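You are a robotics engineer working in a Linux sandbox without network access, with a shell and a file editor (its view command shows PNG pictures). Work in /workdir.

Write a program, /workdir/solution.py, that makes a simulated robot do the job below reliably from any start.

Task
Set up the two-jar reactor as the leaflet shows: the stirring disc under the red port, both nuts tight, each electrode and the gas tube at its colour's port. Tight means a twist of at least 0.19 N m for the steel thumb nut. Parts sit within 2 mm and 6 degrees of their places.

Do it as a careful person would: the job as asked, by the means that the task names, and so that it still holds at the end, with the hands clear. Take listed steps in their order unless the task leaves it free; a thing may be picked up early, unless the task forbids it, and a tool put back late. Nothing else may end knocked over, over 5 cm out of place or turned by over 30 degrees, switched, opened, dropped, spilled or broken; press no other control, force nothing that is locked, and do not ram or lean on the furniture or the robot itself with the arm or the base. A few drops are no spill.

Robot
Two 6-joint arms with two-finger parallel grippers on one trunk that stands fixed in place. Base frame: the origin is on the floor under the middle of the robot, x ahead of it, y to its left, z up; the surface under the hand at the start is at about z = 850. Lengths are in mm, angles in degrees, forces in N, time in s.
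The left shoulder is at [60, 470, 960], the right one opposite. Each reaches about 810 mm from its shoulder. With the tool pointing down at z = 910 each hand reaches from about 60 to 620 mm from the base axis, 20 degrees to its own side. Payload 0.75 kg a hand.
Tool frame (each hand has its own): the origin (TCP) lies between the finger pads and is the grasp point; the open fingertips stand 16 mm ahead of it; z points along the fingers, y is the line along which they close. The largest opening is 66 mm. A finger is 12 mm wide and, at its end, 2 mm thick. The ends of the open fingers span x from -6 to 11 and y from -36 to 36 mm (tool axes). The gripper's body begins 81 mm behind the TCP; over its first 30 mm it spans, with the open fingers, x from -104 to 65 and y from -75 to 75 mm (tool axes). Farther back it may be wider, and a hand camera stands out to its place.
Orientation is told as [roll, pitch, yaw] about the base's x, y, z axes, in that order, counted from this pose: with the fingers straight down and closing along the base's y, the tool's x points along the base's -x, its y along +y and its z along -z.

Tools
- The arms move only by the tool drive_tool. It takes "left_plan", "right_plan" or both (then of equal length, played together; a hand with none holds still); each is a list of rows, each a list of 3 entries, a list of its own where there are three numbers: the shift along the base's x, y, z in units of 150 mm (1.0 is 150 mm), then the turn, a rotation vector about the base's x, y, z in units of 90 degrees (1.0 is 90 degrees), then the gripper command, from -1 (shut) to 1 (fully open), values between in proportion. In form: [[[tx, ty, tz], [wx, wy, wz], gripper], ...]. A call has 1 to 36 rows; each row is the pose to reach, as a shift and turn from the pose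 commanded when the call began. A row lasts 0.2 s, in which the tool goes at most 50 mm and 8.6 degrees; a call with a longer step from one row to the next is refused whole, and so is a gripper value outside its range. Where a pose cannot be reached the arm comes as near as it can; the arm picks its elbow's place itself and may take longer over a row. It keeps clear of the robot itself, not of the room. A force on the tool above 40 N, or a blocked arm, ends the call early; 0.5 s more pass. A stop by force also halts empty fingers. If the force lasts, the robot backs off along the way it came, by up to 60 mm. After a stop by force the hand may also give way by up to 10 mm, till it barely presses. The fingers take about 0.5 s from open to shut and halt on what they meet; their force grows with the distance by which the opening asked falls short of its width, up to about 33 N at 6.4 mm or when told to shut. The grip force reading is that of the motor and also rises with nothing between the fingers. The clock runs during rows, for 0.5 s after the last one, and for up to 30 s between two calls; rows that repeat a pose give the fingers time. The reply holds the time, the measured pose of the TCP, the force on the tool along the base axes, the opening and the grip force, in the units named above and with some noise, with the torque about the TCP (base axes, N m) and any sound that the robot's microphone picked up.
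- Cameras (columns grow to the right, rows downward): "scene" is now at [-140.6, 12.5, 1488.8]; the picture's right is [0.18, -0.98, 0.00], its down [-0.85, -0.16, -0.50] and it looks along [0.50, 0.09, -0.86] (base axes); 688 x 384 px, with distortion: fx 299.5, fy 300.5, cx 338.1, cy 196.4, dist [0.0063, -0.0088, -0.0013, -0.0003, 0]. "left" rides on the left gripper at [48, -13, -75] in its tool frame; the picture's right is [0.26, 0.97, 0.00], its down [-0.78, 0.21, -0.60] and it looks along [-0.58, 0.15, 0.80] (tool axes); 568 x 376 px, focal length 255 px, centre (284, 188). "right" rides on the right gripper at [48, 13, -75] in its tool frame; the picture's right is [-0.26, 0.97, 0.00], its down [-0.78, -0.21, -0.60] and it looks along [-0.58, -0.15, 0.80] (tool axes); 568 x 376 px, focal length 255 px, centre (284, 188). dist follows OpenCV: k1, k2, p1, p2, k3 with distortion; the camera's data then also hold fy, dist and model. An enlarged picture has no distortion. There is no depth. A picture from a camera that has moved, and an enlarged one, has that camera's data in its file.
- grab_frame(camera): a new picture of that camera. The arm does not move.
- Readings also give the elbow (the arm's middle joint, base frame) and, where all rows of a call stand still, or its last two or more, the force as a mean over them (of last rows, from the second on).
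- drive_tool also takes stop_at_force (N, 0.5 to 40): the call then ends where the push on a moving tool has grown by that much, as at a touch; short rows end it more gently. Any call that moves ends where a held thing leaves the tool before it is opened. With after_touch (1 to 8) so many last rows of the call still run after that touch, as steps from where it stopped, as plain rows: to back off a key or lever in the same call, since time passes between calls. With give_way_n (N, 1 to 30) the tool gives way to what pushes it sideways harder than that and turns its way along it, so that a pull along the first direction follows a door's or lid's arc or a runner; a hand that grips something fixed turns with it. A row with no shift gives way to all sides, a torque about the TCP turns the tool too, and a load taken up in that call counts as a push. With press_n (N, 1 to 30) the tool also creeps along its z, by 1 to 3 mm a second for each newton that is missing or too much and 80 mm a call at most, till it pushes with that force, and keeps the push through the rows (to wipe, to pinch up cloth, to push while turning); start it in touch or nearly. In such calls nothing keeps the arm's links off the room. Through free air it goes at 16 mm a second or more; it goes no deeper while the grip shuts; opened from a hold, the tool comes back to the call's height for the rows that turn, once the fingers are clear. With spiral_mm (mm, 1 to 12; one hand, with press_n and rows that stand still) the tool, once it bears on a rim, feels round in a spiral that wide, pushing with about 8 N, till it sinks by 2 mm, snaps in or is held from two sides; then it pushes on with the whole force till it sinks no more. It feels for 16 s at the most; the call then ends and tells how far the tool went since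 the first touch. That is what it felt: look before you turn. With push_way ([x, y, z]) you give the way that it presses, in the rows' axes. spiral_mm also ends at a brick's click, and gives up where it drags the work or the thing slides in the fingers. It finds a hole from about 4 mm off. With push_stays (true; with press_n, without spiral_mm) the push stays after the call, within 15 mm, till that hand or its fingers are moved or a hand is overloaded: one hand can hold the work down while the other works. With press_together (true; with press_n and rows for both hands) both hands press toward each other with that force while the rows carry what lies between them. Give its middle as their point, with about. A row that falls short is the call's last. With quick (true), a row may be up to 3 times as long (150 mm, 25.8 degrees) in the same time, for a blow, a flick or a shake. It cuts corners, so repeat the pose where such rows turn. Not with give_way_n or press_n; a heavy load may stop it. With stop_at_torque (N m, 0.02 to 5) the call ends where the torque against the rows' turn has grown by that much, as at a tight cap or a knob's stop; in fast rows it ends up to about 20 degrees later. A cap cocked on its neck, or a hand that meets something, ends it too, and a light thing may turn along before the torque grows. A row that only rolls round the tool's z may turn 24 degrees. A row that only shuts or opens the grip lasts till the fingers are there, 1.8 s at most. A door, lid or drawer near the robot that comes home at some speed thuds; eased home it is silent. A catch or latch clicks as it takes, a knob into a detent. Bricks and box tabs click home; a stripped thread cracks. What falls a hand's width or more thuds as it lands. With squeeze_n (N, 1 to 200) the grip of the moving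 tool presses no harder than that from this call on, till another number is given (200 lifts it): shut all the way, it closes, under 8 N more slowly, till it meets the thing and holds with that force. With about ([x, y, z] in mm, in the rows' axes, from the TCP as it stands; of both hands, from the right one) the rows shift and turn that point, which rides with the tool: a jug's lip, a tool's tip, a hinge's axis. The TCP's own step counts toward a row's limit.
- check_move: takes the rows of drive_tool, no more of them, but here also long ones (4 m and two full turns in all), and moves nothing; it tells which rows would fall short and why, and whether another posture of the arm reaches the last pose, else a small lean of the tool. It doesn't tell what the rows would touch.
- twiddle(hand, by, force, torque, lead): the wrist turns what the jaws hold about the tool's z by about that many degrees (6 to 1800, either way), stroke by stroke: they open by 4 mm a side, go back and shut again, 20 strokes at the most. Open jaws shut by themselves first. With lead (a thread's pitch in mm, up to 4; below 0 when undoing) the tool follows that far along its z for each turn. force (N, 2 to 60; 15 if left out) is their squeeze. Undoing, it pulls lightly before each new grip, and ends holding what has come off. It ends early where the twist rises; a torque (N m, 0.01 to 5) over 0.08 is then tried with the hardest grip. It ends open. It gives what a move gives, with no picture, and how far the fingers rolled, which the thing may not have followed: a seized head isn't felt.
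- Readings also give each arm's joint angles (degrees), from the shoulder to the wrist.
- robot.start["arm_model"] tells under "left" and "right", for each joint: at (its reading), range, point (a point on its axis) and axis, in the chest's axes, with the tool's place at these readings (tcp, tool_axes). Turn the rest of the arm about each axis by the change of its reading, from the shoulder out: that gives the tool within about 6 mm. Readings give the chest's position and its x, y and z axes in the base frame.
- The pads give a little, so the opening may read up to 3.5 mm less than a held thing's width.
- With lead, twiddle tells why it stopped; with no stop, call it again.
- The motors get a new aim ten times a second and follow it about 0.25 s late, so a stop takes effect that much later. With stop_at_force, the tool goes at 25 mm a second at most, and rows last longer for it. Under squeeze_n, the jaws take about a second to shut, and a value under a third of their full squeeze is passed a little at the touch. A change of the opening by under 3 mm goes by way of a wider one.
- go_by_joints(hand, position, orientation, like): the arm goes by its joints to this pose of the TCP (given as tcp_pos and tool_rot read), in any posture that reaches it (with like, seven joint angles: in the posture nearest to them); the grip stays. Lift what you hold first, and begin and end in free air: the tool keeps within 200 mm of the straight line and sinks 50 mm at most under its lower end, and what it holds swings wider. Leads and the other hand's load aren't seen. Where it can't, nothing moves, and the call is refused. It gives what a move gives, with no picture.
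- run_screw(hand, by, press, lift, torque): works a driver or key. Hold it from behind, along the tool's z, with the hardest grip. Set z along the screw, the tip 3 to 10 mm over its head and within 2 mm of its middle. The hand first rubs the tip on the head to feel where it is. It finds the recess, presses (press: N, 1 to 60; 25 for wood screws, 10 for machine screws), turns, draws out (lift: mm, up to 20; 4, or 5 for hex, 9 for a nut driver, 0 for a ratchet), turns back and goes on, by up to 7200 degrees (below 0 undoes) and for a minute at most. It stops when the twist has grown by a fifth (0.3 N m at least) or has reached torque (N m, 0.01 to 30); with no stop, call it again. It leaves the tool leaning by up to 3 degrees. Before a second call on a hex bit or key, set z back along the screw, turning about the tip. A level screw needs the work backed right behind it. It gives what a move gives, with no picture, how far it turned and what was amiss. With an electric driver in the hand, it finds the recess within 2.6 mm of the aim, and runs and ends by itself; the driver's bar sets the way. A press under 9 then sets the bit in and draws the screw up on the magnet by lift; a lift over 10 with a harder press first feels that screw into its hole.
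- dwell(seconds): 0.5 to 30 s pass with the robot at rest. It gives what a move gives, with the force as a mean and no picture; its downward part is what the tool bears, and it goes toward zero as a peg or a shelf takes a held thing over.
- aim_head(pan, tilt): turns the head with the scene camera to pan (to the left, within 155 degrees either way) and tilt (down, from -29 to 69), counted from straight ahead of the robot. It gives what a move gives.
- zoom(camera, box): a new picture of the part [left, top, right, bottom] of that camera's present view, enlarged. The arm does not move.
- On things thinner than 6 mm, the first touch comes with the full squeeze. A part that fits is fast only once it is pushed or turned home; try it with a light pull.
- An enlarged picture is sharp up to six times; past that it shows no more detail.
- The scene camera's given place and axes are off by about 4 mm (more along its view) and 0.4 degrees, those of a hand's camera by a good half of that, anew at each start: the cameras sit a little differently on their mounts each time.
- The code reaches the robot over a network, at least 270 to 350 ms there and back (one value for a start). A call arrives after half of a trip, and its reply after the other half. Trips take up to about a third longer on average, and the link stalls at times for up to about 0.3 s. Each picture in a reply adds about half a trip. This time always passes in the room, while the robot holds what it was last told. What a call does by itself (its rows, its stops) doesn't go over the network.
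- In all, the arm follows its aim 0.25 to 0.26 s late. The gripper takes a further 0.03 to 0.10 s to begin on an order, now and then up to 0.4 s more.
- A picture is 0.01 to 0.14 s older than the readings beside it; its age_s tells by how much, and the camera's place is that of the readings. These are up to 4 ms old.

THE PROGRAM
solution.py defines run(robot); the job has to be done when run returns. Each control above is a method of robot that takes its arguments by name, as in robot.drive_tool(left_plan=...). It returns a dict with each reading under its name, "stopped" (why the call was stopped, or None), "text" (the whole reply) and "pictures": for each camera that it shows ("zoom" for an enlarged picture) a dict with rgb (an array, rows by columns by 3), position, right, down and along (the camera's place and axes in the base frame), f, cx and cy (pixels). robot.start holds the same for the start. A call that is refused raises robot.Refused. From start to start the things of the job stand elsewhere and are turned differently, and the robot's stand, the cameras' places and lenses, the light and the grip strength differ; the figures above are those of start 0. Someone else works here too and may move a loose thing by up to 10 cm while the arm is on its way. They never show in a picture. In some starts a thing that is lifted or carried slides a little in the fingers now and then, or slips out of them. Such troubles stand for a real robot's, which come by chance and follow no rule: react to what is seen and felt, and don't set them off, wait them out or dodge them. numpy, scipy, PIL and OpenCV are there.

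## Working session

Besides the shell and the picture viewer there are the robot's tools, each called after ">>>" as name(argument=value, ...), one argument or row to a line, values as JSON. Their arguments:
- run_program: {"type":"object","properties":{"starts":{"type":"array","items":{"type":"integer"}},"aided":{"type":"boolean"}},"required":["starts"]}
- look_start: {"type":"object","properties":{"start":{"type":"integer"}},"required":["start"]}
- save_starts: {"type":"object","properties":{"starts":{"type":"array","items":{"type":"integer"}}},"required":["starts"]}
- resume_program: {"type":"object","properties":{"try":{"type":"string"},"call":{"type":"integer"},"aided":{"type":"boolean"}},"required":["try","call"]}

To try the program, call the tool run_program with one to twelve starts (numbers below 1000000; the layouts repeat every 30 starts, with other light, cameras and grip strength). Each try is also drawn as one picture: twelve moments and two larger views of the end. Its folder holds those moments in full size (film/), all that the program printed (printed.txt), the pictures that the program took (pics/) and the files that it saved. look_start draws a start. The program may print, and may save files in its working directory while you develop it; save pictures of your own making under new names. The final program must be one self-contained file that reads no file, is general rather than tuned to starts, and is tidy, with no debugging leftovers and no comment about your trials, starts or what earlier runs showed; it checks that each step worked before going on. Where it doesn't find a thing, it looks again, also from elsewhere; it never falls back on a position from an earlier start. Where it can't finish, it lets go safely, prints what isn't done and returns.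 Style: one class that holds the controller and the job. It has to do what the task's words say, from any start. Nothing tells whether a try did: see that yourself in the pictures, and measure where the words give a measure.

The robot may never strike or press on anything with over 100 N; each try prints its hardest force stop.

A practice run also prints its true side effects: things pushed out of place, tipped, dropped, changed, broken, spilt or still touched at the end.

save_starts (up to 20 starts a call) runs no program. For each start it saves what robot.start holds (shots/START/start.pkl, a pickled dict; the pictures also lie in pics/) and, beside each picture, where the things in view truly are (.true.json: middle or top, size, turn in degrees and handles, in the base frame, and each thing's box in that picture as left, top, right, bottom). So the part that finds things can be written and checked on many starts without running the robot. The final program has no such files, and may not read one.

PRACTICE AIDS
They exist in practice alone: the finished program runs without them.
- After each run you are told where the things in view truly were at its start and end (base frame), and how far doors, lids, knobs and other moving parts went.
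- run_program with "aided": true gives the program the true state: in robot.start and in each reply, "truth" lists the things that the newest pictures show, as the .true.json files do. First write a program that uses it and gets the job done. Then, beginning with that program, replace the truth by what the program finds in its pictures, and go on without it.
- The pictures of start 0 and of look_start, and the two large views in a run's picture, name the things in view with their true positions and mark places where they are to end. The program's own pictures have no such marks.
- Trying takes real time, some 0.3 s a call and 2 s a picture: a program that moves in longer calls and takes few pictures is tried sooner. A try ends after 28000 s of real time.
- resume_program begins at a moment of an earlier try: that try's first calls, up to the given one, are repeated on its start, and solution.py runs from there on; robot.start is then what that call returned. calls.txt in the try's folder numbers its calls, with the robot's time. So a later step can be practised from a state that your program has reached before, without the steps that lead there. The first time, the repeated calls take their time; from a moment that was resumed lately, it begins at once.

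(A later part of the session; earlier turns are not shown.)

>>> run_program(
  starts=[2,3,4,5,9,15,16,17,19,8],
  aided=true,
)

```text
start 2: the program ran to its end; ended at 116 s after 57 calls; force stops 0; side effects: none; picture: runs/017_start2/film.png
truly, at the start (base frame, mm): cell jar middle [357.0, 190.0, 891.0], turned -90.0 degrees; sealing collar middle [339.0, 317.0, 863.0], turned 94.0 degrees; cell jar middle [455.0, 190.0, 891.0], turned -90.0 degrees; sealing collar middle [431.0, 302.0, 863.0], turned -114.0 degrees; stirring disc middle [383.0, 408.0, 858.0], turned 29.0 degrees; cell lid middle [369.0, -293.0, 861.0], turned 91.0 degrees; bushing middle [454.0, -19.0, 864.0], turned -96.0 degrees; bushing middle [309.0, 107.0, 865.0], turned 59.0 degrees; working electrode middle [480.0, -345.0, 912.0], turned -90.0 degrees; reference electrode middle [480.0, -165.0, 912.0], turned -90.0 degrees; counter electrode middle [480.0, -225.0, 912.0], turned -90.0 degrees; gas tube middle [480.0, -285.0, 915.0], turned -90.0 degrees; salt bridge middle [422.0, -255.0, 930.0], turned -90.0 degrees; steel thumb nut middle [480.0, 115.0, 862.0], turned -90.0 degrees; jar stand middle [385.0, 10.0, 913.0], turned -90.0 degrees; set-up board middle [405.0, 10.0, 891.0], turned -90.0 degrees
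truly, at the end (base frame, mm): cell jar middle [357.0, 190.0, 891.0], turned -90.0 degrees; sealing collar middle [339.0, 317.0, 863.0], turned 94.0 degrees; cell jar middle [455.0, 190.0, 891.0], turned -90.0 degrees; sealing collar middle [431.0, 302.0, 863.0], turned -114.0 degrees; stirring disc middle [383.0, 408.0, 858.0], turned 29.0 degrees; cell lid middle [369.0, -293.0, 861.0], turned 91.0 degrees; bushing middle [454.0, -19.0, 864.0], turned -96.0 degrees; bushing middle [309.0, 107.0, 865.0], turned 59.0 degrees; reference electrode middle [480.0, -165.0, 912.0], turned -90.0 degrees; counter electrode middle [480.0, -225.0, 912.0], turned -90.0 degrees; gas tube middle [480.0, -285.0, 915.0], turned -90.0 degrees; salt bridge middle [422.0, -255.0, 930.0], turned -90.0 degrees; steel thumb nut middle [480.0, 115.0, 862.0], turned -90.0 degrees; steel thumb nut middle [458.0, -88.0, 862.0], turned 178.0 degrees; notebook middle [430.0, -695.0, 856.0], turned -94.0 degrees; two-jar reactor leaflet middle [617.0, 90.0, 983.0], turned -90.0 degrees
truly, parts that move: heat knob turns from 0 (shut) to 280 (open) degrees: 0 at the start, 0 to 0 on the way, 0 at the end; stirring speed knob turns from 0 (shut) to 280 (open) degrees: 0 at the start, 0 to 0 on the way, 0 at the end
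10 parts

start 3: the program ran to its end; ended at 119 s after 57 calls; force stops 0; side effects: none; picture: runs/017_start3/film.png
truly, at the start (base frame, mm): cell jar middle [357.0, 140.0, 891.0], turned -90.0 degrees; sealing collar middle [460.0, 226.0, 863.0], turned 175.0 degrees; cell jar middle [447.0, 149.0, 891.0], turned 96.0 degrees; sealing collar middle [379.0, 401.0, 857.0], turned -96.0 degrees; stirring disc middle [422.0, 288.0, 861.0], turned 31.0 degrees; cell lid middle [356.0, -339.0, 861.0], turned 75.0 degrees; bushing middle [301.0, 221.0, 865.0], turned 172.0 degrees; bushing middle [307.0, 136.0, 865.0], turned -84.0 degrees; working electrode middle [480.0, -395.0, 912.0], turned -90.0 degrees; reference electrode middle [480.0, -215.0, 912.0], turned -90.0 degrees; counter electrode middle [480.0, -275.0, 912.0], turned -90.0 degrees; gas tube middle [480.0, -335.0, 915.0], turned -90.0 degrees; salt bridge middle [422.0, -305.0, 930.0], turned -90.0 degrees; steel thumb nut middle [471.0, 46.0, 862.0], turned -104.0 degrees; steel thumb nut middle [480.0, -145.0, 862.0], turned -90.0 degrees; set-up board middle [405.0, -40.0, 891.0], turned -90.0 degrees
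truly, at the end (base frame, mm): cell jar middle [357.0, 140.0, 891.0], turned -90.0 degrees; sealing collar middle [460.0, 226.0, 863.0], turned 175.0 degrees; cell jar middle [447.0, 149.0, 891.0], turned 96.0 degrees; sealing collar middle [379.0, 401.0, 857.0], turned -96.0 degrees; stirring disc middle [422.0, 288.0, 861.0], turned 31.0 degrees; cell lid middle [356.0, -339.0, 861.0], turned 75.0 degrees; bushing middle [301.0, 221.0, 865.0], turned 172.0 degrees; bushing middle [307.0, 136.0, 865.0], turned -84.0 degrees; working electrode middle [480.0, -395.0, 912.0], turned -90.0 degrees; reference electrode middle [480.0, -215.0, 912.0], turned -90.0 degrees; counter electrode middle [480.0, -275.0, 912.0], turned -90.0 degrees; gas tube middle [480.0, -335.0, 915.0], turned -90.0 degrees; salt bridge middle [422.0, -305.0, 930.0], turned -90.0 degrees; steel thumb nut middle [471.0, 46.0, 862.0], turned -104.0 degrees; steel thumb nut middle [480.0, -145.0, 862.0], turned -90.0 degrees; notebook middle [430.0, -745.0, 856.0], turned -94.0 degrees
truly, parts that move: heat knob turns from 0 (shut) to 280 (open) degrees: 0 at the start, 0 to 0 on the way, 0 at the end
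10 parts

start 4: the program ran to its end; ended at 119 s after 57 calls; force stops 0; side effects: none; picture: runs/017_start4/film.png
truly, at the start (base frame, mm): cell jar middle [369.0, 182.0, 891.0], turned -70.0 degrees; sealing collar middle [334.0, 334.0, 863.0], turned 36.0 degrees; cell jar middle [474.0, 200.0, 891.0], turned -5.0 degrees; sealing collar middle [395.0, 482.0, 857.0], turned 54.0 degrees; cell lid middle [352.0, -318.0, 861.0], turned 98.0 degrees; bushing middle [396.0, -151.0, 865.0], turned -89.0 degrees; bushing middle [485.0, 288.0, 865.0], turned -88.0 degrees; working electrode middle [480.0, -345.0, 912.0], turned -90.0 degrees; reference electrode middle [480.0, -165.0, 912.0], turned -90.0 degrees; counter electrode middle [480.0, -225.0, 912.0], turned -90.0 degrees; gas tube middle [480.0, -285.0, 915.0], turned -90.0 degrees; salt bridge middle [422.0, -255.0, 930.0], turned -90.0 degrees; steel thumb nut middle [480.0, 115.0, 862.0], turned -90.0 degrees; steel thumb nut middle [480.0, -95.0, 862.0], turned -90.0 degrees; set-up board middle [405.0, 10.0, 891.0], turned -90.0 degrees; jar stand middle [385.0, 10.0, 913.0], turned -90.0 degrees
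truly, at the end (base frame, mm): cell jar middle [369.0, 182.0, 891.0], turned -70.0 degrees; sealing collar middle [334.0, 334.0, 863.0], turned 36.0 degrees; cell jar middle [474.0, 200.0, 891.0], turned -5.0 degrees; sealing collar middle [395.0, 482.0, 857.0], turned 54.0 degrees; stirring disc middle [424.0, 324.0, 861.0], turned -50.0 degrees; cell lid middle [352.0, -318.0, 861.0], turned 98.0 degrees; bushing middle [396.0, -151.0, 865.0], turned -89.0 degrees; bushing middle [485.0, 288.0, 865.0], turned -88.0 degrees; bushing middle [487.0, -40.0, 868.0], turned -90.0 degrees; reference electrode middle [480.0, -165.0, 912.0], turned -90.0 degrees; counter electrode middle [480.0, -225.0, 912.0], turned -90.0 degrees; gas tube middle [480.0, -285.0, 915.0], turned -90.0 degrees; salt bridge middle [422.0, -255.0, 930.0], turned -90.0 degrees; steel thumb nut middle [480.0, 115.0, 862.0], turned -90.0 degrees; steel thumb nut middle [480.0, -95.0, 862.0], turned -90.0 degrees; notebook middle [430.0, -695.0, 856.0], turned -94.0 degrees
truly, parts that move: heat knob turns from 0 (shut) to 280 (open) degrees: 0 at the start, 0 to 0 on the way, 0 at the end; stirring speed knob turns from 0 (shut) to 280 (open) degrees: 0 at the start, 0 to 0 on the way, 0 at the end
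10 parts

start 5: the program ran to its end; ended at 121 s after 57 calls; force stops 0; side effects: none; picture: runs/017_start5/film.png
truly, at the start (base frame, mm): cell jar middle [357.0, 190.0, 891.0], turned -90.0 degrees; sealing collar middle [339.0, 351.0, 863.0], turned 21.0 degrees; cell jar middle [446.0, 224.0, 891.0], turned 138.0 degrees; sealing collar middle [488.0, 374.0, 863.0], turned -75.0 degrees; stirring disc middle [371.0, 459.0, 855.0], turned 46.0 degrees; cell lid middle [319.0, -252.0, 861.0], turned -90.0 degrees; bushing middle [447.0, 4.0, 865.0], turned 49.0 degrees; bushing middle [389.0, -152.0, 865.0], turned 126.0 degrees; bushing middle [552.0, -163.0, 859.0], turned 75.0 degrees; working electrode middle [480.0, -345.0, 912.0], turned -90.0 degrees; reference electrode middle [480.0, -165.0, 912.0], turned -90.0 degrees; counter electrode middle [480.0, -225.0, 912.0], turned -90.0 degrees; gas tube middle [480.0, -285.0, 915.0], turned -90.0 degrees; salt bridge middle [422.0, -255.0, 930.0], turned -90.0 degrees; steel thumb nut middle [478.0, 126.0, 862.0], turned 101.0 degrees; notebook middle [430.0, -695.0, 856.0], turned -94.0 degrees
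truly, at the end (base frame, mm): cell jar middle [357.0, 190.0, 891.0], turned -90.0 degrees; sealing collar middle [339.0, 351.0, 863.0], turned 21.0 degrees; cell jar middle [446.0, 224.0, 891.0], turned 138.0 degrees; sealing collar middle [488.0, 374.0, 863.0], turned -75.0 degrees; stirring disc middle [371.0, 459.0, 855.0], turned 46.0 degrees; cell lid middle [319.0, -252.0, 861.0], turned -90.0 degrees; bushing middle [447.0, 4.0, 865.0], turned 49.0 degrees; bushing middle [389.0, -152.0, 865.0], turned 126.0 degrees; bushing middle [552.0, -163.0, 859.0], turned 75.0 degrees; reference electrode middle [480.0, -165.0, 912.0], turned -90.0 degrees; counter electrode middle [480.0, -225.0, 912.0], turned -90.0 degrees; gas tube middle [480.0, -285.0, 915.0], turned -90.0 degrees; salt bridge middle [422.0, -255.0, 930.0], turned -90.0 degrees; steel thumb nut middle [478.0, 126.0, 862.0], turned 101.0 degrees; steel thumb nut middle [457.0, -94.0, 862.0], turned -20.0 degrees; notebook middle [430.0, -695.0, 856.0], turned -94.0 degrees
truly, parts that move: heat knob turns from 0 (shut) to 280 (open) degrees: 0 at the start, 0 to 0 on the way, 0 at the end; stirring speed knob turns from 0 (shut) to 280 (open) degrees: 0 at the start, 0 to 0 on the way, 0 at the end
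10 parts

start 9: the program crashed; ended at 72 s after 34 calls; force stops 0; side effects: none; picture: runs/017_start9/film.png
truly, at the start (base frame, mm): cell jar middle [288.0, 233.0, 891.0], turned 30.0 degrees; sealing collar middle [369.0, 360.0, 863.0], turned 91.0 degrees; cell jar middle [405.0, 240.0, 891.0], turned -90.0 degrees; sealing collar middle [272.0, 432.0, 863.0], turned 29.0 degrees; stirring disc middle [355.0, 412.0, 861.0], turned -90.0 degrees; cell lid middle [293.0, -205.0, 861.0], turned -90.0 degrees; bushing middle [499.0, 378.0, 859.0], turned -83.0 degrees; bushing middle [262.0, 327.0, 865.0], turned 26.0 degrees; bushing middle [400.0, 23.0, 865.0], turned -45.0 degrees; working electrode middle [430.0, -295.0, 912.0], turned -90.0 degrees; reference electrode middle [430.0, -115.0, 912.0], turned -90.0 degrees; counter electrode middle [430.0, -175.0, 912.0], turned -90.0 degrees; gas tube middle [430.0, -235.0, 915.0], turned -90.0 degrees; salt bridge middle [372.0, -205.0, 930.0], turned -90.0 degrees; steel thumb nut middle [400.0, 129.0, 862.0], turned 87.0 degrees; steel thumb nut middle [430.0, -45.0, 862.0], turned -90.0 degrees
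truly, at the end (base frame, mm): cell jar middle [288.0, 233.0, 891.0], turned 30.0 degrees; sealing collar middle [369.0, 360.0, 863.0], turned 91.0 degrees; cell jar middle [405.0, 240.0, 891.0], turned -90.0 degrees; sealing collar middle [272.0, 432.0, 863.0], turned 29.0 degrees; stirring disc middle [355.0, 412.0, 861.0], turned -90.0 degrees; cell lid middle [293.0, -205.0, 861.0], turned -90.0 degrees; bushing middle [499.0, 378.0, 859.0], turned -83.0 degrees; bushing middle [262.0, 327.0, 865.0], turned 26.0 degrees; bushing middle [400.0, 23.0, 865.0], turned -45.0 degrees; working electrode middle [430.0, -295.0, 912.0], turned -90.0 degrees; reference electrode middle [430.0, -115.0, 912.0], turned -90.0 degrees; counter electrode middle [430.0, -175.0, 912.0], turned -90.0 degrees; gas tube middle [430.0, -235.0, 915.0], turned -90.0 degrees; salt bridge middle [372.0, -205.0, 930.0], turned -90.0 degrees; steel thumb nut middle [400.0, 129.0, 862.0], turned 87.0 degrees; steel thumb nut middle [430.0, -45.0, 862.0], turned -90.0 degrees
Traceback (most recent call last):
  File "solution.py", line 12, in run
    T=[t for t in s.robot.truth.values() if t['name']=='jar stand'][0];s.org=np.r_[T['centre'][:2],856]
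      ~~~~~~~~~~~~~~~~~~~~~~~~~~~~~~~~~~~~~~~~~~~~~~~~~~~~~~~~~~~~~^^^
IndexError: list index out of range

start 15: the program ran to its end; ended at 111 s after 57 calls; force stops 0; side effects: none; picture: runs/017_start15/film.png
truly, at the start (base frame, mm): cell jar middle [422.0, 159.0, 891.0], turned 121.0 degrees; sealing collar middle [408.0, 427.0, 857.0], turned -87.0 degrees; cell jar middle [505.0, 140.0, 891.0], turned -90.0 degrees; sealing collar middle [518.0, 322.0, 863.0], turned 13.0 degrees; stirring disc middle [448.0, 237.0, 861.0], turned -150.0 degrees; cell lid middle [427.0, -287.0, 861.0], turned -89.0 degrees; bushing middle [605.0, -197.0, 859.0], turned -18.0 degrees; bushing middle [497.0, 208.0, 865.0], turned -35.0 degrees; working electrode middle [530.0, -395.0, 912.0], turned -90.0 degrees; reference electrode middle [530.0, -215.0, 912.0], turned -90.0 degrees; counter electrode middle [530.0, -275.0, 912.0], turned -90.0 degrees; gas tube middle [530.0, -335.0, 915.0], turned -90.0 degrees; salt bridge middle [472.0, -305.0, 930.0], turned -90.0 degrees; steel thumb nut middle [507.0, 78.0, 862.0], turned -42.0 degrees; jar stand middle [435.0, -40.0, 913.0], turned -90.0 degrees; notebook middle [480.0, -745.0, 856.0], turned -94.0 degrees
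truly, at the end (base frame, mm): cell jar middle [422.0, 159.0, 891.0], turned 121.0 degrees; sealing collar middle [408.0, 427.0, 857.0], turned -87.0 degrees; cell jar middle [505.0, 140.0, 891.0], turned -90.0 degrees; sealing collar middle [518.0, 322.0, 863.0], turned 13.0 degrees; cell lid middle [427.0, -287.0, 861.0], turned -89.0 degrees; bushing middle [497.0, 208.0, 865.0], turned -35.0 degrees; working electrode middle [530.0, -395.0, 912.0], turned -90.0 degrees; salt bridge middle [472.0, -305.0, 930.0], turned -90.0 degrees; steel thumb nut middle [507.0, 78.0, 862.0], turned -42.0 degrees; steel thumb nut middle [530.0, -145.0, 862.0], turned -90.0 degrees; notebook middle [480.0, -745.0, 856.0], turned -94.0 degrees
truly, parts that move: heat knob turns from 0 (shut) to 280 (open) degrees: 0 at the start, 0 to 0 on the way, 0 at the end; stirring speed knob turns from 0 (shut) to 280 (open) degrees: 0 at the start, 0 to 0 on the way, 0 at the end
10 parts

start 16: the program ran to its end; ended at 118 s after 57 calls; force stops 0; side effects: none; picture: runs/017_start16/film.png
truly, at the start (base frame, mm): cell jar middle [357.0, 290.0, 891.0], turned -90.0 degrees; sealing collar middle [468.0, 561.0, 857.0], turned -157.0 degrees; cell jar middle [455.0, 290.0, 891.0], turned -90.0 degrees; sealing collar middle [473.0, 441.0, 863.0], turned -5.0 degrees; stirring disc middle [399.0, 499.0, 861.0], turned -14.0 degrees; cell lid middle [350.0, -229.0, 861.0], turned -90.0 degrees; bushing middle [487.0, 110.0, 868.0], turned -90.0 degrees; bushing middle [302.0, 247.0, 865.0], turned 129.0 degrees; working electrode middle [480.0, -245.0, 912.0], turned -90.0 degrees; reference electrode middle [480.0, -65.0, 912.0], turned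 -90.0 degrees; counter electrode middle [480.0, -125.0, 912.0], turned -90.0 degrees; gas tube middle [480.0, -185.0, 915.0], turned -90.0 degrees; salt bridge middle [422.0, -155.0, 930.0], turned -90.0 degrees; steel thumb nut middle [480.0, 215.0, 862.0], turned -90.0 degrees; steel thumb nut middle [451.0, 1.0, 862.0], turned -8.0 degrees; notebook middle [430.0, -595.0, 856.0], turned -94.0 degrees
truly, at the end (base frame, mm): cell jar middle [357.0, 290.0, 891.0], turned -90.0 degrees; sealing collar middle [468.0, 561.0, 857.0], turned -157.0 degrees; cell jar middle [455.0, 290.0, 891.0], turned -90.0 degrees; sealing collar middle [473.0, 441.0, 863.0], turned -5.0 degrees; stirring disc middle [399.0, 499.0, 861.0], turned -14.0 degrees; cell lid middle [350.0, -229.0, 861.0], turned -90.0 degrees; bushing middle [541.0, -48.0, 859.0], turned -26.0 degrees; bushing middle [487.0, 110.0, 868.0], turned -90.0 degrees; bushing middle [302.0, 247.0, 865.0], turned 129.0 degrees; working electrode middle [480.0, -245.0, 912.0], turned -90.0 degrees; reference electrode middle [480.0, -65.0, 912.0], turned -90.0 degrees; counter electrode middle [480.0, -125.0, 912.0], turned -90.0 degrees; gas tube middle [480.0, -185.0, 915.0], turned -90.0 degrees; salt bridge middle [422.0, -155.0, 930.0], turned -90.0 degrees; steel thumb nut middle [480.0, 215.0, 862.0], turned -90.0 degrees; steel thumb nut middle [451.0, 1.0, 862.0], turned -8.0 degrees
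truly, parts that move: heat knob turns from 0 (shut) to 280 (open) degrees: 0 at the start, 0 to 0 on the way, 0 at the end
10 parts

start 17: the program crashed; ended at 69 s after 34 calls; force stops 0; side effects: none; picture: runs/017_start17/film.png
truly, at the start (base frame, mm): cell jar middle [257.0, 340.0, 891.0], turned -90.0 degrees; sealing collar middle [387.0, 604.0, 857.0], turned -39.0 degrees; cell jar middle [355.0, 340.0, 891.0], turned -90.0 degrees; sealing collar middle [341.0, 449.0, 863.0], turned 105.0 degrees; stirring disc middle [277.0, 515.0, 861.0], turned -84.0 degrees; cell lid middle [243.0, -105.0, 861.0], turned -90.0 degrees; bushing middle [356.0, 109.0, 865.0], turned -119.0 degrees; bushing middle [213.0, 66.0, 865.0], turned 14.0 degrees; bushing middle [293.0, 7.0, 865.0], turned -16.0 degrees; reference electrode middle [380.0, -15.0, 912.0], turned -90.0 degrees; counter electrode middle [380.0, -75.0, 912.0], turned -90.0 degrees; gas tube middle [380.0, -135.0, 915.0], turned -90.0 degrees; salt bridge middle [322.0, -105.0, 930.0], turned -90.0 degrees; steel thumb nut middle [390.0, 252.0, 862.0], turned -18.0 degrees; steel thumb nut middle [380.0, 55.0, 862.0], turned -90.0 degrees; set-up board middle [305.0, 160.0, 891.0], turned -90.0 degrees
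truly, at the end (base frame, mm): cell jar middle [257.0, 340.0, 891.0], turned -90.0 degrees; sealing collar middle [387.0, 604.0, 857.0], turned -39.0 degrees; cell jar middle [355.0, 340.0, 891.0], turned -90.0 degrees; sealing collar middle [341.0, 449.0, 863.0], turned 105.0 degrees; stirring disc middle [277.0, 515.0, 861.0], turned -84.0 degrees; cell lid middle [243.0, -105.0, 861.0], turned -90.0 degrees; bushing middle [356.0, 109.0, 865.0], turned -119.0 degrees; bushing middle [213.0, 66.0, 865.0], turned 14.0 degrees; bushing middle [293.0, 7.0, 865.0], turned -16.0 degrees; working electrode middle [380.0, -195.0, 912.0], turned -90.0 degrees; reference electrode middle [380.0, -15.0, 912.0], turned -90.0 degrees; counter electrode middle [380.0, -75.0, 912.0], turned -90.0 degrees; gas tube middle [380.0, -135.0, 915.0], turned -90.0 degrees; salt bridge middle [322.0, -105.0, 930.0], turned -90.0 degrees; steel thumb nut middle [390.0, 252.0, 862.0], turned -18.0 degrees; steel thumb nut middle [380.0, 55.0, 862.0], turned -90.0 degrees
Traceback (most recent call last):
  File "solution.py", line 12, in run
    T=[t for t in s.robot.truth.values() if t['name']=='jar stand'][0];s.org=np.r_[T['centre'][:2],856]
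      ~~~~~~~~~~~~~~~~~~~~~~~~~~~~~~~~~~~~~~~~~~~~~~~~~~~~~~~~~~~~~^^^
IndexError: list index out of range

start 19: the program crashed; ended at 72 s after 34 calls; force stops 0; side effects: none; picture: runs/017_start19/film.png
truly, at the start (base frame, mm): cell jar middle [257.0, 240.0, 891.0], turned -90.0 degrees; sealing collar middle [257.0, 335.0, 863.0], turned -90.0 degrees; cell jar middle [369.0, 277.0, 891.0], turned -160.0 degrees; sealing collar middle [381.0, 439.0, 863.0], turned 15.0 degrees; stirring disc middle [282.0, 457.0, 858.0], turned -171.0 degrees; cell lid middle [243.0, -205.0, 861.0], turned -90.0 degrees; bushing middle [387.0, 110.0, 868.0], turned -90.0 degrees; bushing middle [203.0, 311.0, 865.0], turned -36.0 degrees; bushing middle [205.0, 113.0, 865.0], turned -40.0 degrees; working electrode middle [380.0, -295.0, 912.0], turned -90.0 degrees; reference electrode middle [380.0, -115.0, 912.0], turned -90.0 degrees; counter electrode middle [380.0, -175.0, 912.0], turned -90.0 degrees; gas tube middle [380.0, -235.0, 915.0], turned -90.0 degrees; salt bridge middle [322.0, -205.0, 930.0], turned -90.0 degrees; steel thumb nut middle [370.0, 206.0, 862.0], turned 12.0 degrees; steel thumb nut middle [458.0, -103.0, 856.0], turned 169.0 degrees
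truly, at the end (base frame, mm): cell jar middle [257.0, 240.0, 891.0], turned -90.0 degrees; sealing collar middle [257.0, 335.0, 863.0], turned -90.0 degrees; cell jar middle [369.0, 277.0, 891.0], turned -160.0 degrees; sealing collar middle [381.0, 439.0, 863.0], turned 15.0 degrees; stirring disc middle [282.0, 457.0, 858.0], turned -171.0 degrees; cell lid middle [243.0, -205.0, 861.0], turned -90.0 degrees; bushing middle [387.0, 110.0, 868.0], turned -90.0 degrees; bushing middle [203.0, 311.0, 865.0], turned -36.0 degrees; bushing middle [205.0, 113.0, 865.0], turned -40.0 degrees; working electrode middle [380.0, -295.0, 912.0], turned -90.0 degrees; reference electrode middle [380.0, -115.0, 912.0], turned -90.0 degrees; counter electrode middle [380.0, -175.0, 912.0], turned -90.0 degrees; gas tube middle [380.0, -235.0, 915.0], turned -90.0 degrees; salt bridge middle [322.0, -205.0, 930.0], turned -90.0 degrees; steel thumb nut middle [370.0, 206.0, 862.0], turned 12.0 degrees; steel thumb nut middle [458.0, -103.0, 856.0], turned 169.0 degrees
Traceback (most recent call last):
  File "solution.py", line 12, in run
    T=[t for t in s.robot.truth.values() if t['name']=='jar stand'][0];s.org=np.r_[T['centre'][:2],856]
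      ~~~~~~~~~~~~~~~~~~~~~~~~~~~~~~~~~~~~~~~~~~~~~~~~~~~~~~~~~~~~~^^^
IndexError: list index out of range

start 8: the program ran to its end; ended at 109 s after 57 calls; force stops 0; side effects: none; picture: runs/017_start8/film.png
truly, at the start (base frame, mm): cell jar middle [257.0, 240.0, 891.0], turned -90.0 degrees; sealing collar middle [266.0, 507.0, 857.0], turned -48.0 degrees; cell jar middle [355.0, 240.0, 891.0], turned -90.0 degrees; sealing collar middle [417.0, 419.0, 863.0], turned -98.0 degrees; stirring disc middle [323.0, 420.0, 861.0], turned -173.0 degrees; cell lid middle [243.0, -205.0, 861.0], turned -90.0 degrees; bushing middle [346.0, 107.0, 865.0], turned 179.0 degrees; bushing middle [450.0, -174.0, 859.0], turned 11.0 degrees; working electrode middle [380.0, -295.0, 912.0], turned -90.0 degrees; reference electrode middle [380.0, -115.0, 912.0], turned -90.0 degrees; counter electrode middle [380.0, -175.0, 912.0], turned -90.0 degrees; gas tube middle [380.0, -235.0, 915.0], turned -90.0 degrees; salt bridge middle [322.0, -205.0, 930.0], turned -90.0 degrees; steel thumb nut middle [380.0, 165.0, 862.0], turned -90.0 degrees; steel thumb nut middle [359.0, 50.0, 862.0], turned -168.0 degrees; set-up board middle [305.0, 60.0, 891.0], turned -90.0 degrees
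truly, at the end (base frame, mm): cell jar middle [257.0, 240.0, 891.0], turned -90.0 degrees; sealing collar middle [266.0, 507.0, 857.0], turned -48.0 degrees; cell jar middle [355.0, 240.0, 891.0], turned -90.0 degrees; sealing collar middle [417.0, 419.0, 863.0], turned -98.0 degrees; stirring disc middle [323.0, 420.0, 861.0], turned -173.0 degrees; cell lid middle [243.0, -205.0, 861.0], turned -90.0 degrees; bushing middle [346.0, 107.0, 865.0], turned 179.0 degrees; bushing middle [450.0, -174.0, 859.0], turned 11.0 degrees; working electrode middle [380.0, -295.0, 912.0], turned -90.0 degrees; reference electrode middle [380.0, -115.0, 912.0], turned -90.0 degrees; counter electrode middle [380.0, -175.0, 912.0], turned -90.0 degrees; gas tube middle [380.0, -235.0, 915.0], turned -90.0 degrees; salt bridge middle [322.0, -205.0, 930.0], turned -90.0 degrees; steel thumb nut middle [380.0, 165.0, 862.0], turned -90.0 degrees; steel thumb nut middle [359.0, 50.0, 862.0], turned -168.0 degrees; notebook middle [330.0, -645.0, 856.0], turned -94.0 degrees
truly, parts that move: heat knob turns from 0 (shut) to 280 (open) degrees: 0 at the start, 0 to 0 on the way, 0 at the end
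10 parts
```

```bash
cd /workdir && wc -l src/*.py dev/*.py && cat src/a_geometry.py
```

```text
   343 src/a_geometry.py
   152 src/b_things.py
   277 src/c_vision.py
   316 src/d_robot.py
   302 src/e_handling.py
     9 dev/a1.py
     7 dev/a2.py
    27 dev/a3.py
    30 dev/a4.py
    80 dev/base.py
    23 dev/dims.py
    18 dev/fake.py
  1390 dev/job.py
    17 dev/lay.py
    43 dev/m_finger.py
    31 dev/m_lid.py
    16 dev/m_stand.py
    21 dev/m_world.py
     9 dev/m_world2.py
    24 dev/m_world3.py
     2 dev/mk.py
     6 dev/ov.py
    13 dev/plot.py
    13 dev/rv.py
    69 dev/shape.py
    19 dev/sheet.py
    16 dev/t_hint.py
    25 dev/t_kin.py
    21 dev/t_plan.py
    16 dev/t_scene.py
   121 dev/vis.py
    85 dev/wrap.py
  3541 total
"""Sets up the two-jar reactor.

Lengths are in mm, poses are 4 x 4 matrices. The work frame has its origin on the mat under the
middle of the stand, x away from the robot, y to the left and z up. The joint readings are off by
some degrees, so each arm is calibrated against the set-up board in every picture that it takes.
"""
from types import SimpleNamespace as Record

import cv2
import numpy as np
from numpy.linalg import inv, norm
from scipy.spatial.transform import Rotation

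cv2.setNumThreads(1)

DEG = np.pi / 180
X, Y, Z = 0, 1, 2
UP = np.array([0., 0., 1.])


# ---------------------------------------------------------------- poses

def shift(x=0., y=0., z=0.):
    T = np.eye(4)
    T[:3, 3] = x, y, z
    return T


def spin(axis, angle):
    """A turn about a coordinate axis; an array of angles gives an array of poses."""
    i, j = (axis + 1) % 3, (axis + 2) % 3
    T = np.tile(np.eye(4), np.shape(angle) + (1, 1))
    T[..., i, i] = T[..., j, j] = np.cos(angle)
    T[..., j, i] = np.sin(angle)
    T[..., i, j] = -np.sin(angle)
    return T


def framed(axes, place):
    T = shift(*place)
    T[:3, :3] = Rotation.from_matrix(axes).as_matrix()
    return T


def gap(goal, pose):
    """The shift and the rotation vector that take pose to goal."""
    turn = Rotation.from_matrix(goal[:3, :3] @ pose[:3, :3].T).as_rotvec()
    return np.r_[goal[:3, 3] - pose[:3, 3], turn]


def nudged(pose, step):
    """The pose after a shift and a turn about its own origin, both in the outer axes."""
    T = shift(*(pose[:3, 3] + step[:3]))
    T[:3, :3] = cv2.Rodrigues(np.array(step[3:], float))[0] @ pose[:3, :3]
    return T


def carry(pose, points):
    return points @ pose[..., :3, :3].swapaxes(-1, -2) + pose[..., None, :3, 3]


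def point(pose, x=0., y=0., z=0.):
    return pose[..., :3, :] @ [x, y, z, 1.]


def unit(v):
    return v / (norm(v, axis=-1, keepdims=True) + 1e-12)


def lean(pose):
    """Degrees between the pose's z and the vertical."""
    return np.arccos(np.clip(pose[..., 2, 2], -1, 1)) / DEG


def spread(shifts, degrees):
    """Covariance of a pose from its standard deviations."""
    return np.diag(np.r_[np.broadcast_to(shifts, 3), np.broadcast_to(degrees, 3) * DEG] ** 2)


def turned_spread(cov, pose):
    """A covariance told in the axes of pose, in the outer axes."""
    R = np.kron(np.eye(2), pose[:3, :3])
    return R @ cov @ R.T


# ---------------------------------------------------------------- solids

def tube(radius, low, high, bore=0., x=0., y=0.):
    return Record(kind='tube', a=np.array([x, y, low], float), b=np.array([x, y, high], float),
                  radius=radius, bore=bore, skins={})


def rod(a, b, radius):
    """A cylinder whose ends show no edge."""
    return Record(kind='rod', a=np.array(a, float), b=np.array(b, float), radius=radius, bore=0.,
                  skins={})


def ring(radius, z, x=0., y=0.):
    """A circle on a level face: a hole's rim or a colour mark."""
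    return Record(kind='ring', a=np.array([x, y, z], float), radius=radius)


def block(low, high, corner=0.):
    return Record(kind='block', a=np.array(low, float), b=np.array(high, float), corner=corner,
                  normals=np.r_[np.eye(3), -np.eye(3)], bounds=np.r_[high, np.negative(low)],
                  skins={})


def wedge(faces):
    """A convex solid given by rows (normal, bound); it only hides what lies behind it."""
    faces = np.array(faces, float)
    return Record(kind='wedge', normals=faces[:, :3], bounds=faces[:, 3])


def wire(a, b):
    return Record(kind='wire', a=np.array(a, float), b=np.array(b, float))


def body(name, solids, pose=None, clear=False):
    return Record(name=name, solids=solids, pose=np.eye(4) if pose is None else pose, clear=clear)


def outline(solids, eye):
    """Points and tangents of the edges and silhouettes of solids, as seen from eye."""
    points, tangents = [], []

    def circle(centre, radius):
        t = np.linspace(0, 2 * np.pi, int(11 * radius ** .5), endpoint=False)
        points.append(centre + radius * np.c_[np.cos(t), np.sin(t), 0 * t])
        tangents.append(np.c_[-np.sin(t), np.cos(t), 0 * t])

    def line(a, b, trim=0.):
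        length = norm(b - a)
        if length > 2 * trim + 1:
            count = int(3 * length ** .5)
            along = trim + (length - 2 * trim) * (np.arange(count)[:, None] + .5) / count
            points.append(a + along * (b - a) / length)
            tangents.append(np.tile((b - a) / length, (count, 1)))

    for s in solids:
        if s.kind == 'ring':
            circle(s.a, s.radius)
        elif s.kind == 'wire':
            line(s.a, s.b)
        elif s.kind == 'block':
            for k in range(3):
                for first in (s.a, s.b):
                    for second in (s.a, s.b):
                        ends = np.array([s.a, s.b])
                        ends[:, k - 1], ends[:, k - 2] = first[k - 1], second[k - 2]
                        line(*ends, s.corner)
        elif s.kind in ('tube', 'rod'):
            if s.kind == 'tube':
                for radius in filter(None, (s.radius, s.bore)):
                    circle(s.a, radius)
                    circle(s.b, radius)
            axis = unit(s.b - s.a)
            side = eye - s.a - (eye - s.a) @ axis * axis
            c = s.radius / (norm(side) + 1e-9)
            if c < 1:
                across = np.cross(axis, unit(side)) * (1 - c * c) ** .5
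                for offset in (c * unit(side) + across, c * unit(side) - across):
                    line(s.a + s.radius * offset, s.b + s.radius * offset)
    return np.vstack(points), np.vstack(tangents)


def hidden(bodies, eye, points):
    """Which points some body hides from eye."""
    covered = np.zeros(len(points), bool)
    for b in bodies:
        if b.clear:
            continue
        back = inv(b.pose)
        start = point(back, *eye)
        rays = carry(back, points) - start
        length = norm(rays, axis=1)
        rays /= length[:, None]
        for s in b.solids:
            if s.kind in ('block', 'wedge'):
                slope = rays @ s.normals.T + 1e-9
                cross = (s.bounds - s.normals @ start) / slope
                enter = np.where(slope < 0, cross, 0).max(1)
                leave = np.where(slope > 0, cross, length[:, None]).min(1)
                covered |= np.minimum(leave, length) - np.maximum(enter, 0) > .4
            elif s.kind in ('tube', 'rod'):
                axis = unit(s.b - s.a)
                height, slope = (start - s.a) @ axis, rays @ axis + 1e-9
                ends = np.sort([-height / slope, (norm(s.b - s.a) - height) / slope], axis=0)
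                enter, leave = np.maximum(ends[0], 0), np.minimum(ends[1], length)
                side, flat = start - s.a - height * axis, rays - slope[:, None] * axis
                A, B = (flat * flat).sum(1) + 1e-12, flat @ side
                radii = np.array([[s.radius - .05], [s.bore + .05]])
                root = np.sqrt(np.maximum(B * B - A * (side @ side - radii ** 2), 0))
                inside = np.minimum((root - B) / A, leave) - np.maximum((-root - B) / A, enter)
                covered |= inside[0] - np.maximum(inside[1], 0) > .4
    return covered


def skin(solids, step):
    """Points on the surfaces of solids, about step apart."""
    def grid(low, high):
        return np.linspace(low, high, int(np.ceil(abs(high - low) / step)) + 1)

    def surface(s):
        if s.kind == 'block':
            lines = list(map(grid, s.a, s.b))
            faces = [lines[:k] + [[s.a[k], s.b[k]]] + lines[k + 1:] for k in range(3)]
            return [np.stack(np.meshgrid(*face), -1).reshape(-1, 3) for face in faces]
        axis = unit(s.b - s.a)
        u = unit(np.cross(axis, [1, .001, 0]))
        t = np.linspace(0, 2 * np.pi, 4 * max(2, int(1.8 * s.radius / step)), endpoint=False)
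        radial = np.cos(t)[:, None] * u + np.sin(t)[:, None] * np.cross(axis, u)
        return ([s.a + h * axis + s.radius * radial for h in grid(0, norm(s.b - s.a))]
                + [end + r * radial for end in (s.a, s.b) for r in grid(s.bore, s.radius)])

    solids = [s for s in solids if s.kind in ('block', 'tube', 'rod')]
    for s in solids:
        if step not in s.skins:
            s.skins[step] = np.vstack(surface(s))
    return np.vstack([s.skins[step] for s in solids])


# ---------------------------------------------------------------- the arm and its hand

SIDES = {'left': 1, 'right': -1}
AXES = (Z, Y, Y, Z, Y, Z)
LINKS = np.array([[0, 0, 0], [59.55, 0, 300], [0, 0, 300], [0, 0, 0], [0, 0, 0], [0, 0, 199.7]])
JOINT_RANGE = np.array([[-120, -95, 32, -160, 14, -165], [120, 64, 170, 160, 120, 165]]) * DEG
FRICTION_LAG = np.array([.17, .6, .33, .12, .12, .12]) * DEG
EASY_REACH = 580.
DOWN = spin(Y, np.pi)
WIDEST = 66.
FINGER_TIP = 16.
PAD_MIDDLE = 3.7
FINGER_EDGE = 8.6

# An arm's errors: 6 joint offsets, 7 link shifts, the base's and the tool's turn, and a small
# remainder of the pose that holds only near the present posture.
OFFSETS, SHIFTS, BASE_TURN, TOOL_TURN, REMAINDER = (
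    slice(0, 6), slice(6, 27), slice(27, 30), slice(30, 33), slice(33, 39))
ERROR_SIZES = np.r_[[3 * DEG] * 6, [10] * 3, [2.5] * 15, [3] * 3, [.4 * DEG] * 3, [.3 * DEG] * 3,
                    [.4] * 3, [.12 * DEG] * 3]


def forward(joints, errors=np.zeros(39)):
    """The tool's pose from the shoulder, and how it changes with each of the errors."""
    shifts = errors[SHIFTS].reshape(7, 3)
    frames = [nudged(np.eye(4), np.r_[shifts[0], errors[BASE_TURN]])]
    pivots = []
    for axis, angle, link in zip(AXES, joints + errors[OFFSETS], LINKS + shifts[1:]):
        pivots.append((frames[-1][:3, axis], frames[-1][:3, 3]))
        frames.append(frames[-1] @ spin(axis, angle) @ shift(*link))
    tool = frames[-1] @ nudged(np.eye(4), np.r_[0, 0, 0, errors[TOOL_TURN]])
    pivots += [(axis, shifts[0]) for axis in np.eye(3)]
    axes, centres = np.array(pivots).swapaxes(0, 1)
    swings = np.c_[np.cross(axes, tool[:3, 3] - centres), axes].T
    slopes = np.zeros((6, 39))
    slopes[:, OFFSETS], slopes[:, BASE_TURN] = swings[:, :6], swings[:, 6:]
    slopes[:3, SHIFTS] = np.hstack([frame[:3, :3] for frame in frames])
    slopes[3:, TOOL_TURN] = tool[:3, :3]
    slopes[:, REMAINDER] = np.eye(6)
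    return nudged(tool, errors[REMAINDER]), slopes


def inverse(tool):
    """Joint angles, elbow up, for tool poses told from the shoulder."""
    upper, fore = norm(LINKS[1]), norm(LINKS[2])
    bend = np.arctan2(LINKS[1, X], LINKS[1, Z])
    wrist = point(tool, z=-LINKS[5, Z])
    span = norm(wrist, axis=-1)
    waist = np.arctan2(wrist[..., Y], wrist[..., X])
    slant = np.arccos(wrist[..., Z] / span)
    spare = (upper ** 2 - fore ** 2) / span
    shoulder = slant - np.arccos(np.clip((span + spare) / (2 * upper), -1, 1)) - bend
    forearm = slant + np.arccos(np.clip((span - spare) / (2 * fore), -1, 1))
    M = spin(Y, -forearm) @ spin(Z, -waist) @ tool
    return np.stack([waist, shoulder, forearm - shoulder, np.arctan2(M[..., 1, 2], M[..., 0, 2]),
                     lean(M) * DEG, np.arctan2(M[..., 2, 1], -M[..., 2, 0])], -1)


def camera_mount(side):
    axes = np.array([[.256, .9667, 0], [-.7756, .2054, -.5968], [-.577, .1527, .8024]])
    if side < 0:
        axes *= [[-1, 1, -1], [1, -1, 1], [1, -1, 1]]
    return framed(axes.T, (47.6, -12.66 * side, -74.8))


def finger_edges(opening):
    """The sharp edges of the fingertips, in the tool frame."""
    edges = []
    for s in (-1, 1):
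        front = np.array([8.56, s * (opening / 2 - .11), 16.])
        back = np.array([-1.17, s * (opening / 2 - .11), 16.1])
        outer = front + [0, s * 2.19, 0]
        inner_way, outer_way = np.array([-.361, s * .1, -1]), np.array([.202, s * .428, -1])
        edges += [wire(front - [1.5, 0, 0], back + [1.5, 0, 0]),
                  wire(back + 2 * inner_way, back + 55 * inner_way),
                  wire(outer + 2 * outer_way, outer + 28 * outer_way)]
    return edges


def finger_covers(opening):
    """Convex covers of the fingers, a little too large."""
    return [wedge([[0, 0, 1, 16.6], [0, 0, -1, 85], [-1, 0, .37, 7.8], [1, 0, .29, 13.9],
                   [0, -s, -.08, -opening / 2 - .7], [0, s, .47, opening / 2 + 10.4]])
            for s in (-1, 1)]


HAND_BODY = skin([block((-18, -75, -105), (18, 75, -81)), block((-33, -38, -140), (25, 38, -81)),
                  block((45, -23, -92), (65, 23, -70)), block((-104, -21, -135), (-50, 21, -86)),
                  rod((0, 0, -140), (0, 0, -235), 36)], 12)


def hand_points(opening):
    """Points on the hand in the tool frame, and the room that each of them likes to have."""
    points = []
    for back in (0, 3, 6, 9, 12, 15, 18, 21, 25, 32, 40, 50, 62, 75, 88):
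        low, high = -1.2 - .37 * min(back, 60), 8.6 + .22 * back + .15 * max(back - 32, 0)
        thick = min(2.2 + .45 * back, 26)
        points += [(x, s * (opening / 2 + y), FINGER_TIP - back) for s in (-1, 1)
                   for x in np.linspace(low, min(high, 28), 5) for y in (.1 * back, thick)]
    points = np.r_[points, HAND_BODY]
    return points, np.interp(points[:, Z], [-80, FINGER_TIP], [13, 4])


def straight(start, goal):
    """The straight way between two poses, as a function from 0 to 1."""
    step = gap(goal, start)
    return lambda t: nudged(start, t * step)


def stepped(way, pace, least=1):
    """Poses along a way, one for each row, that start and stop gently."""
    marks = [way(t) for t in np.linspace(0, 1, 9)]
    steps = np.array([gap(b, a) for a, b in zip(marks, marks[1:])])
    rows = 8 * max(norm(steps[:, :3], axis=1).max() / pace,
                   norm(steps[:, 3:], axis=1).max() / (6 * DEG))
    if rows < .02 and not least:
        return []
    speeds = np.r_[.4, np.ones(int(rows)), .4] if rows > 1 else np.ones(1)
    speeds = np.r_[.4, speeds[1:-1], 1, .4] if speeds.sum() < rows else speeds
    return [way(t) for t in np.cumsum(speeds) / speeds.sum()]
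```

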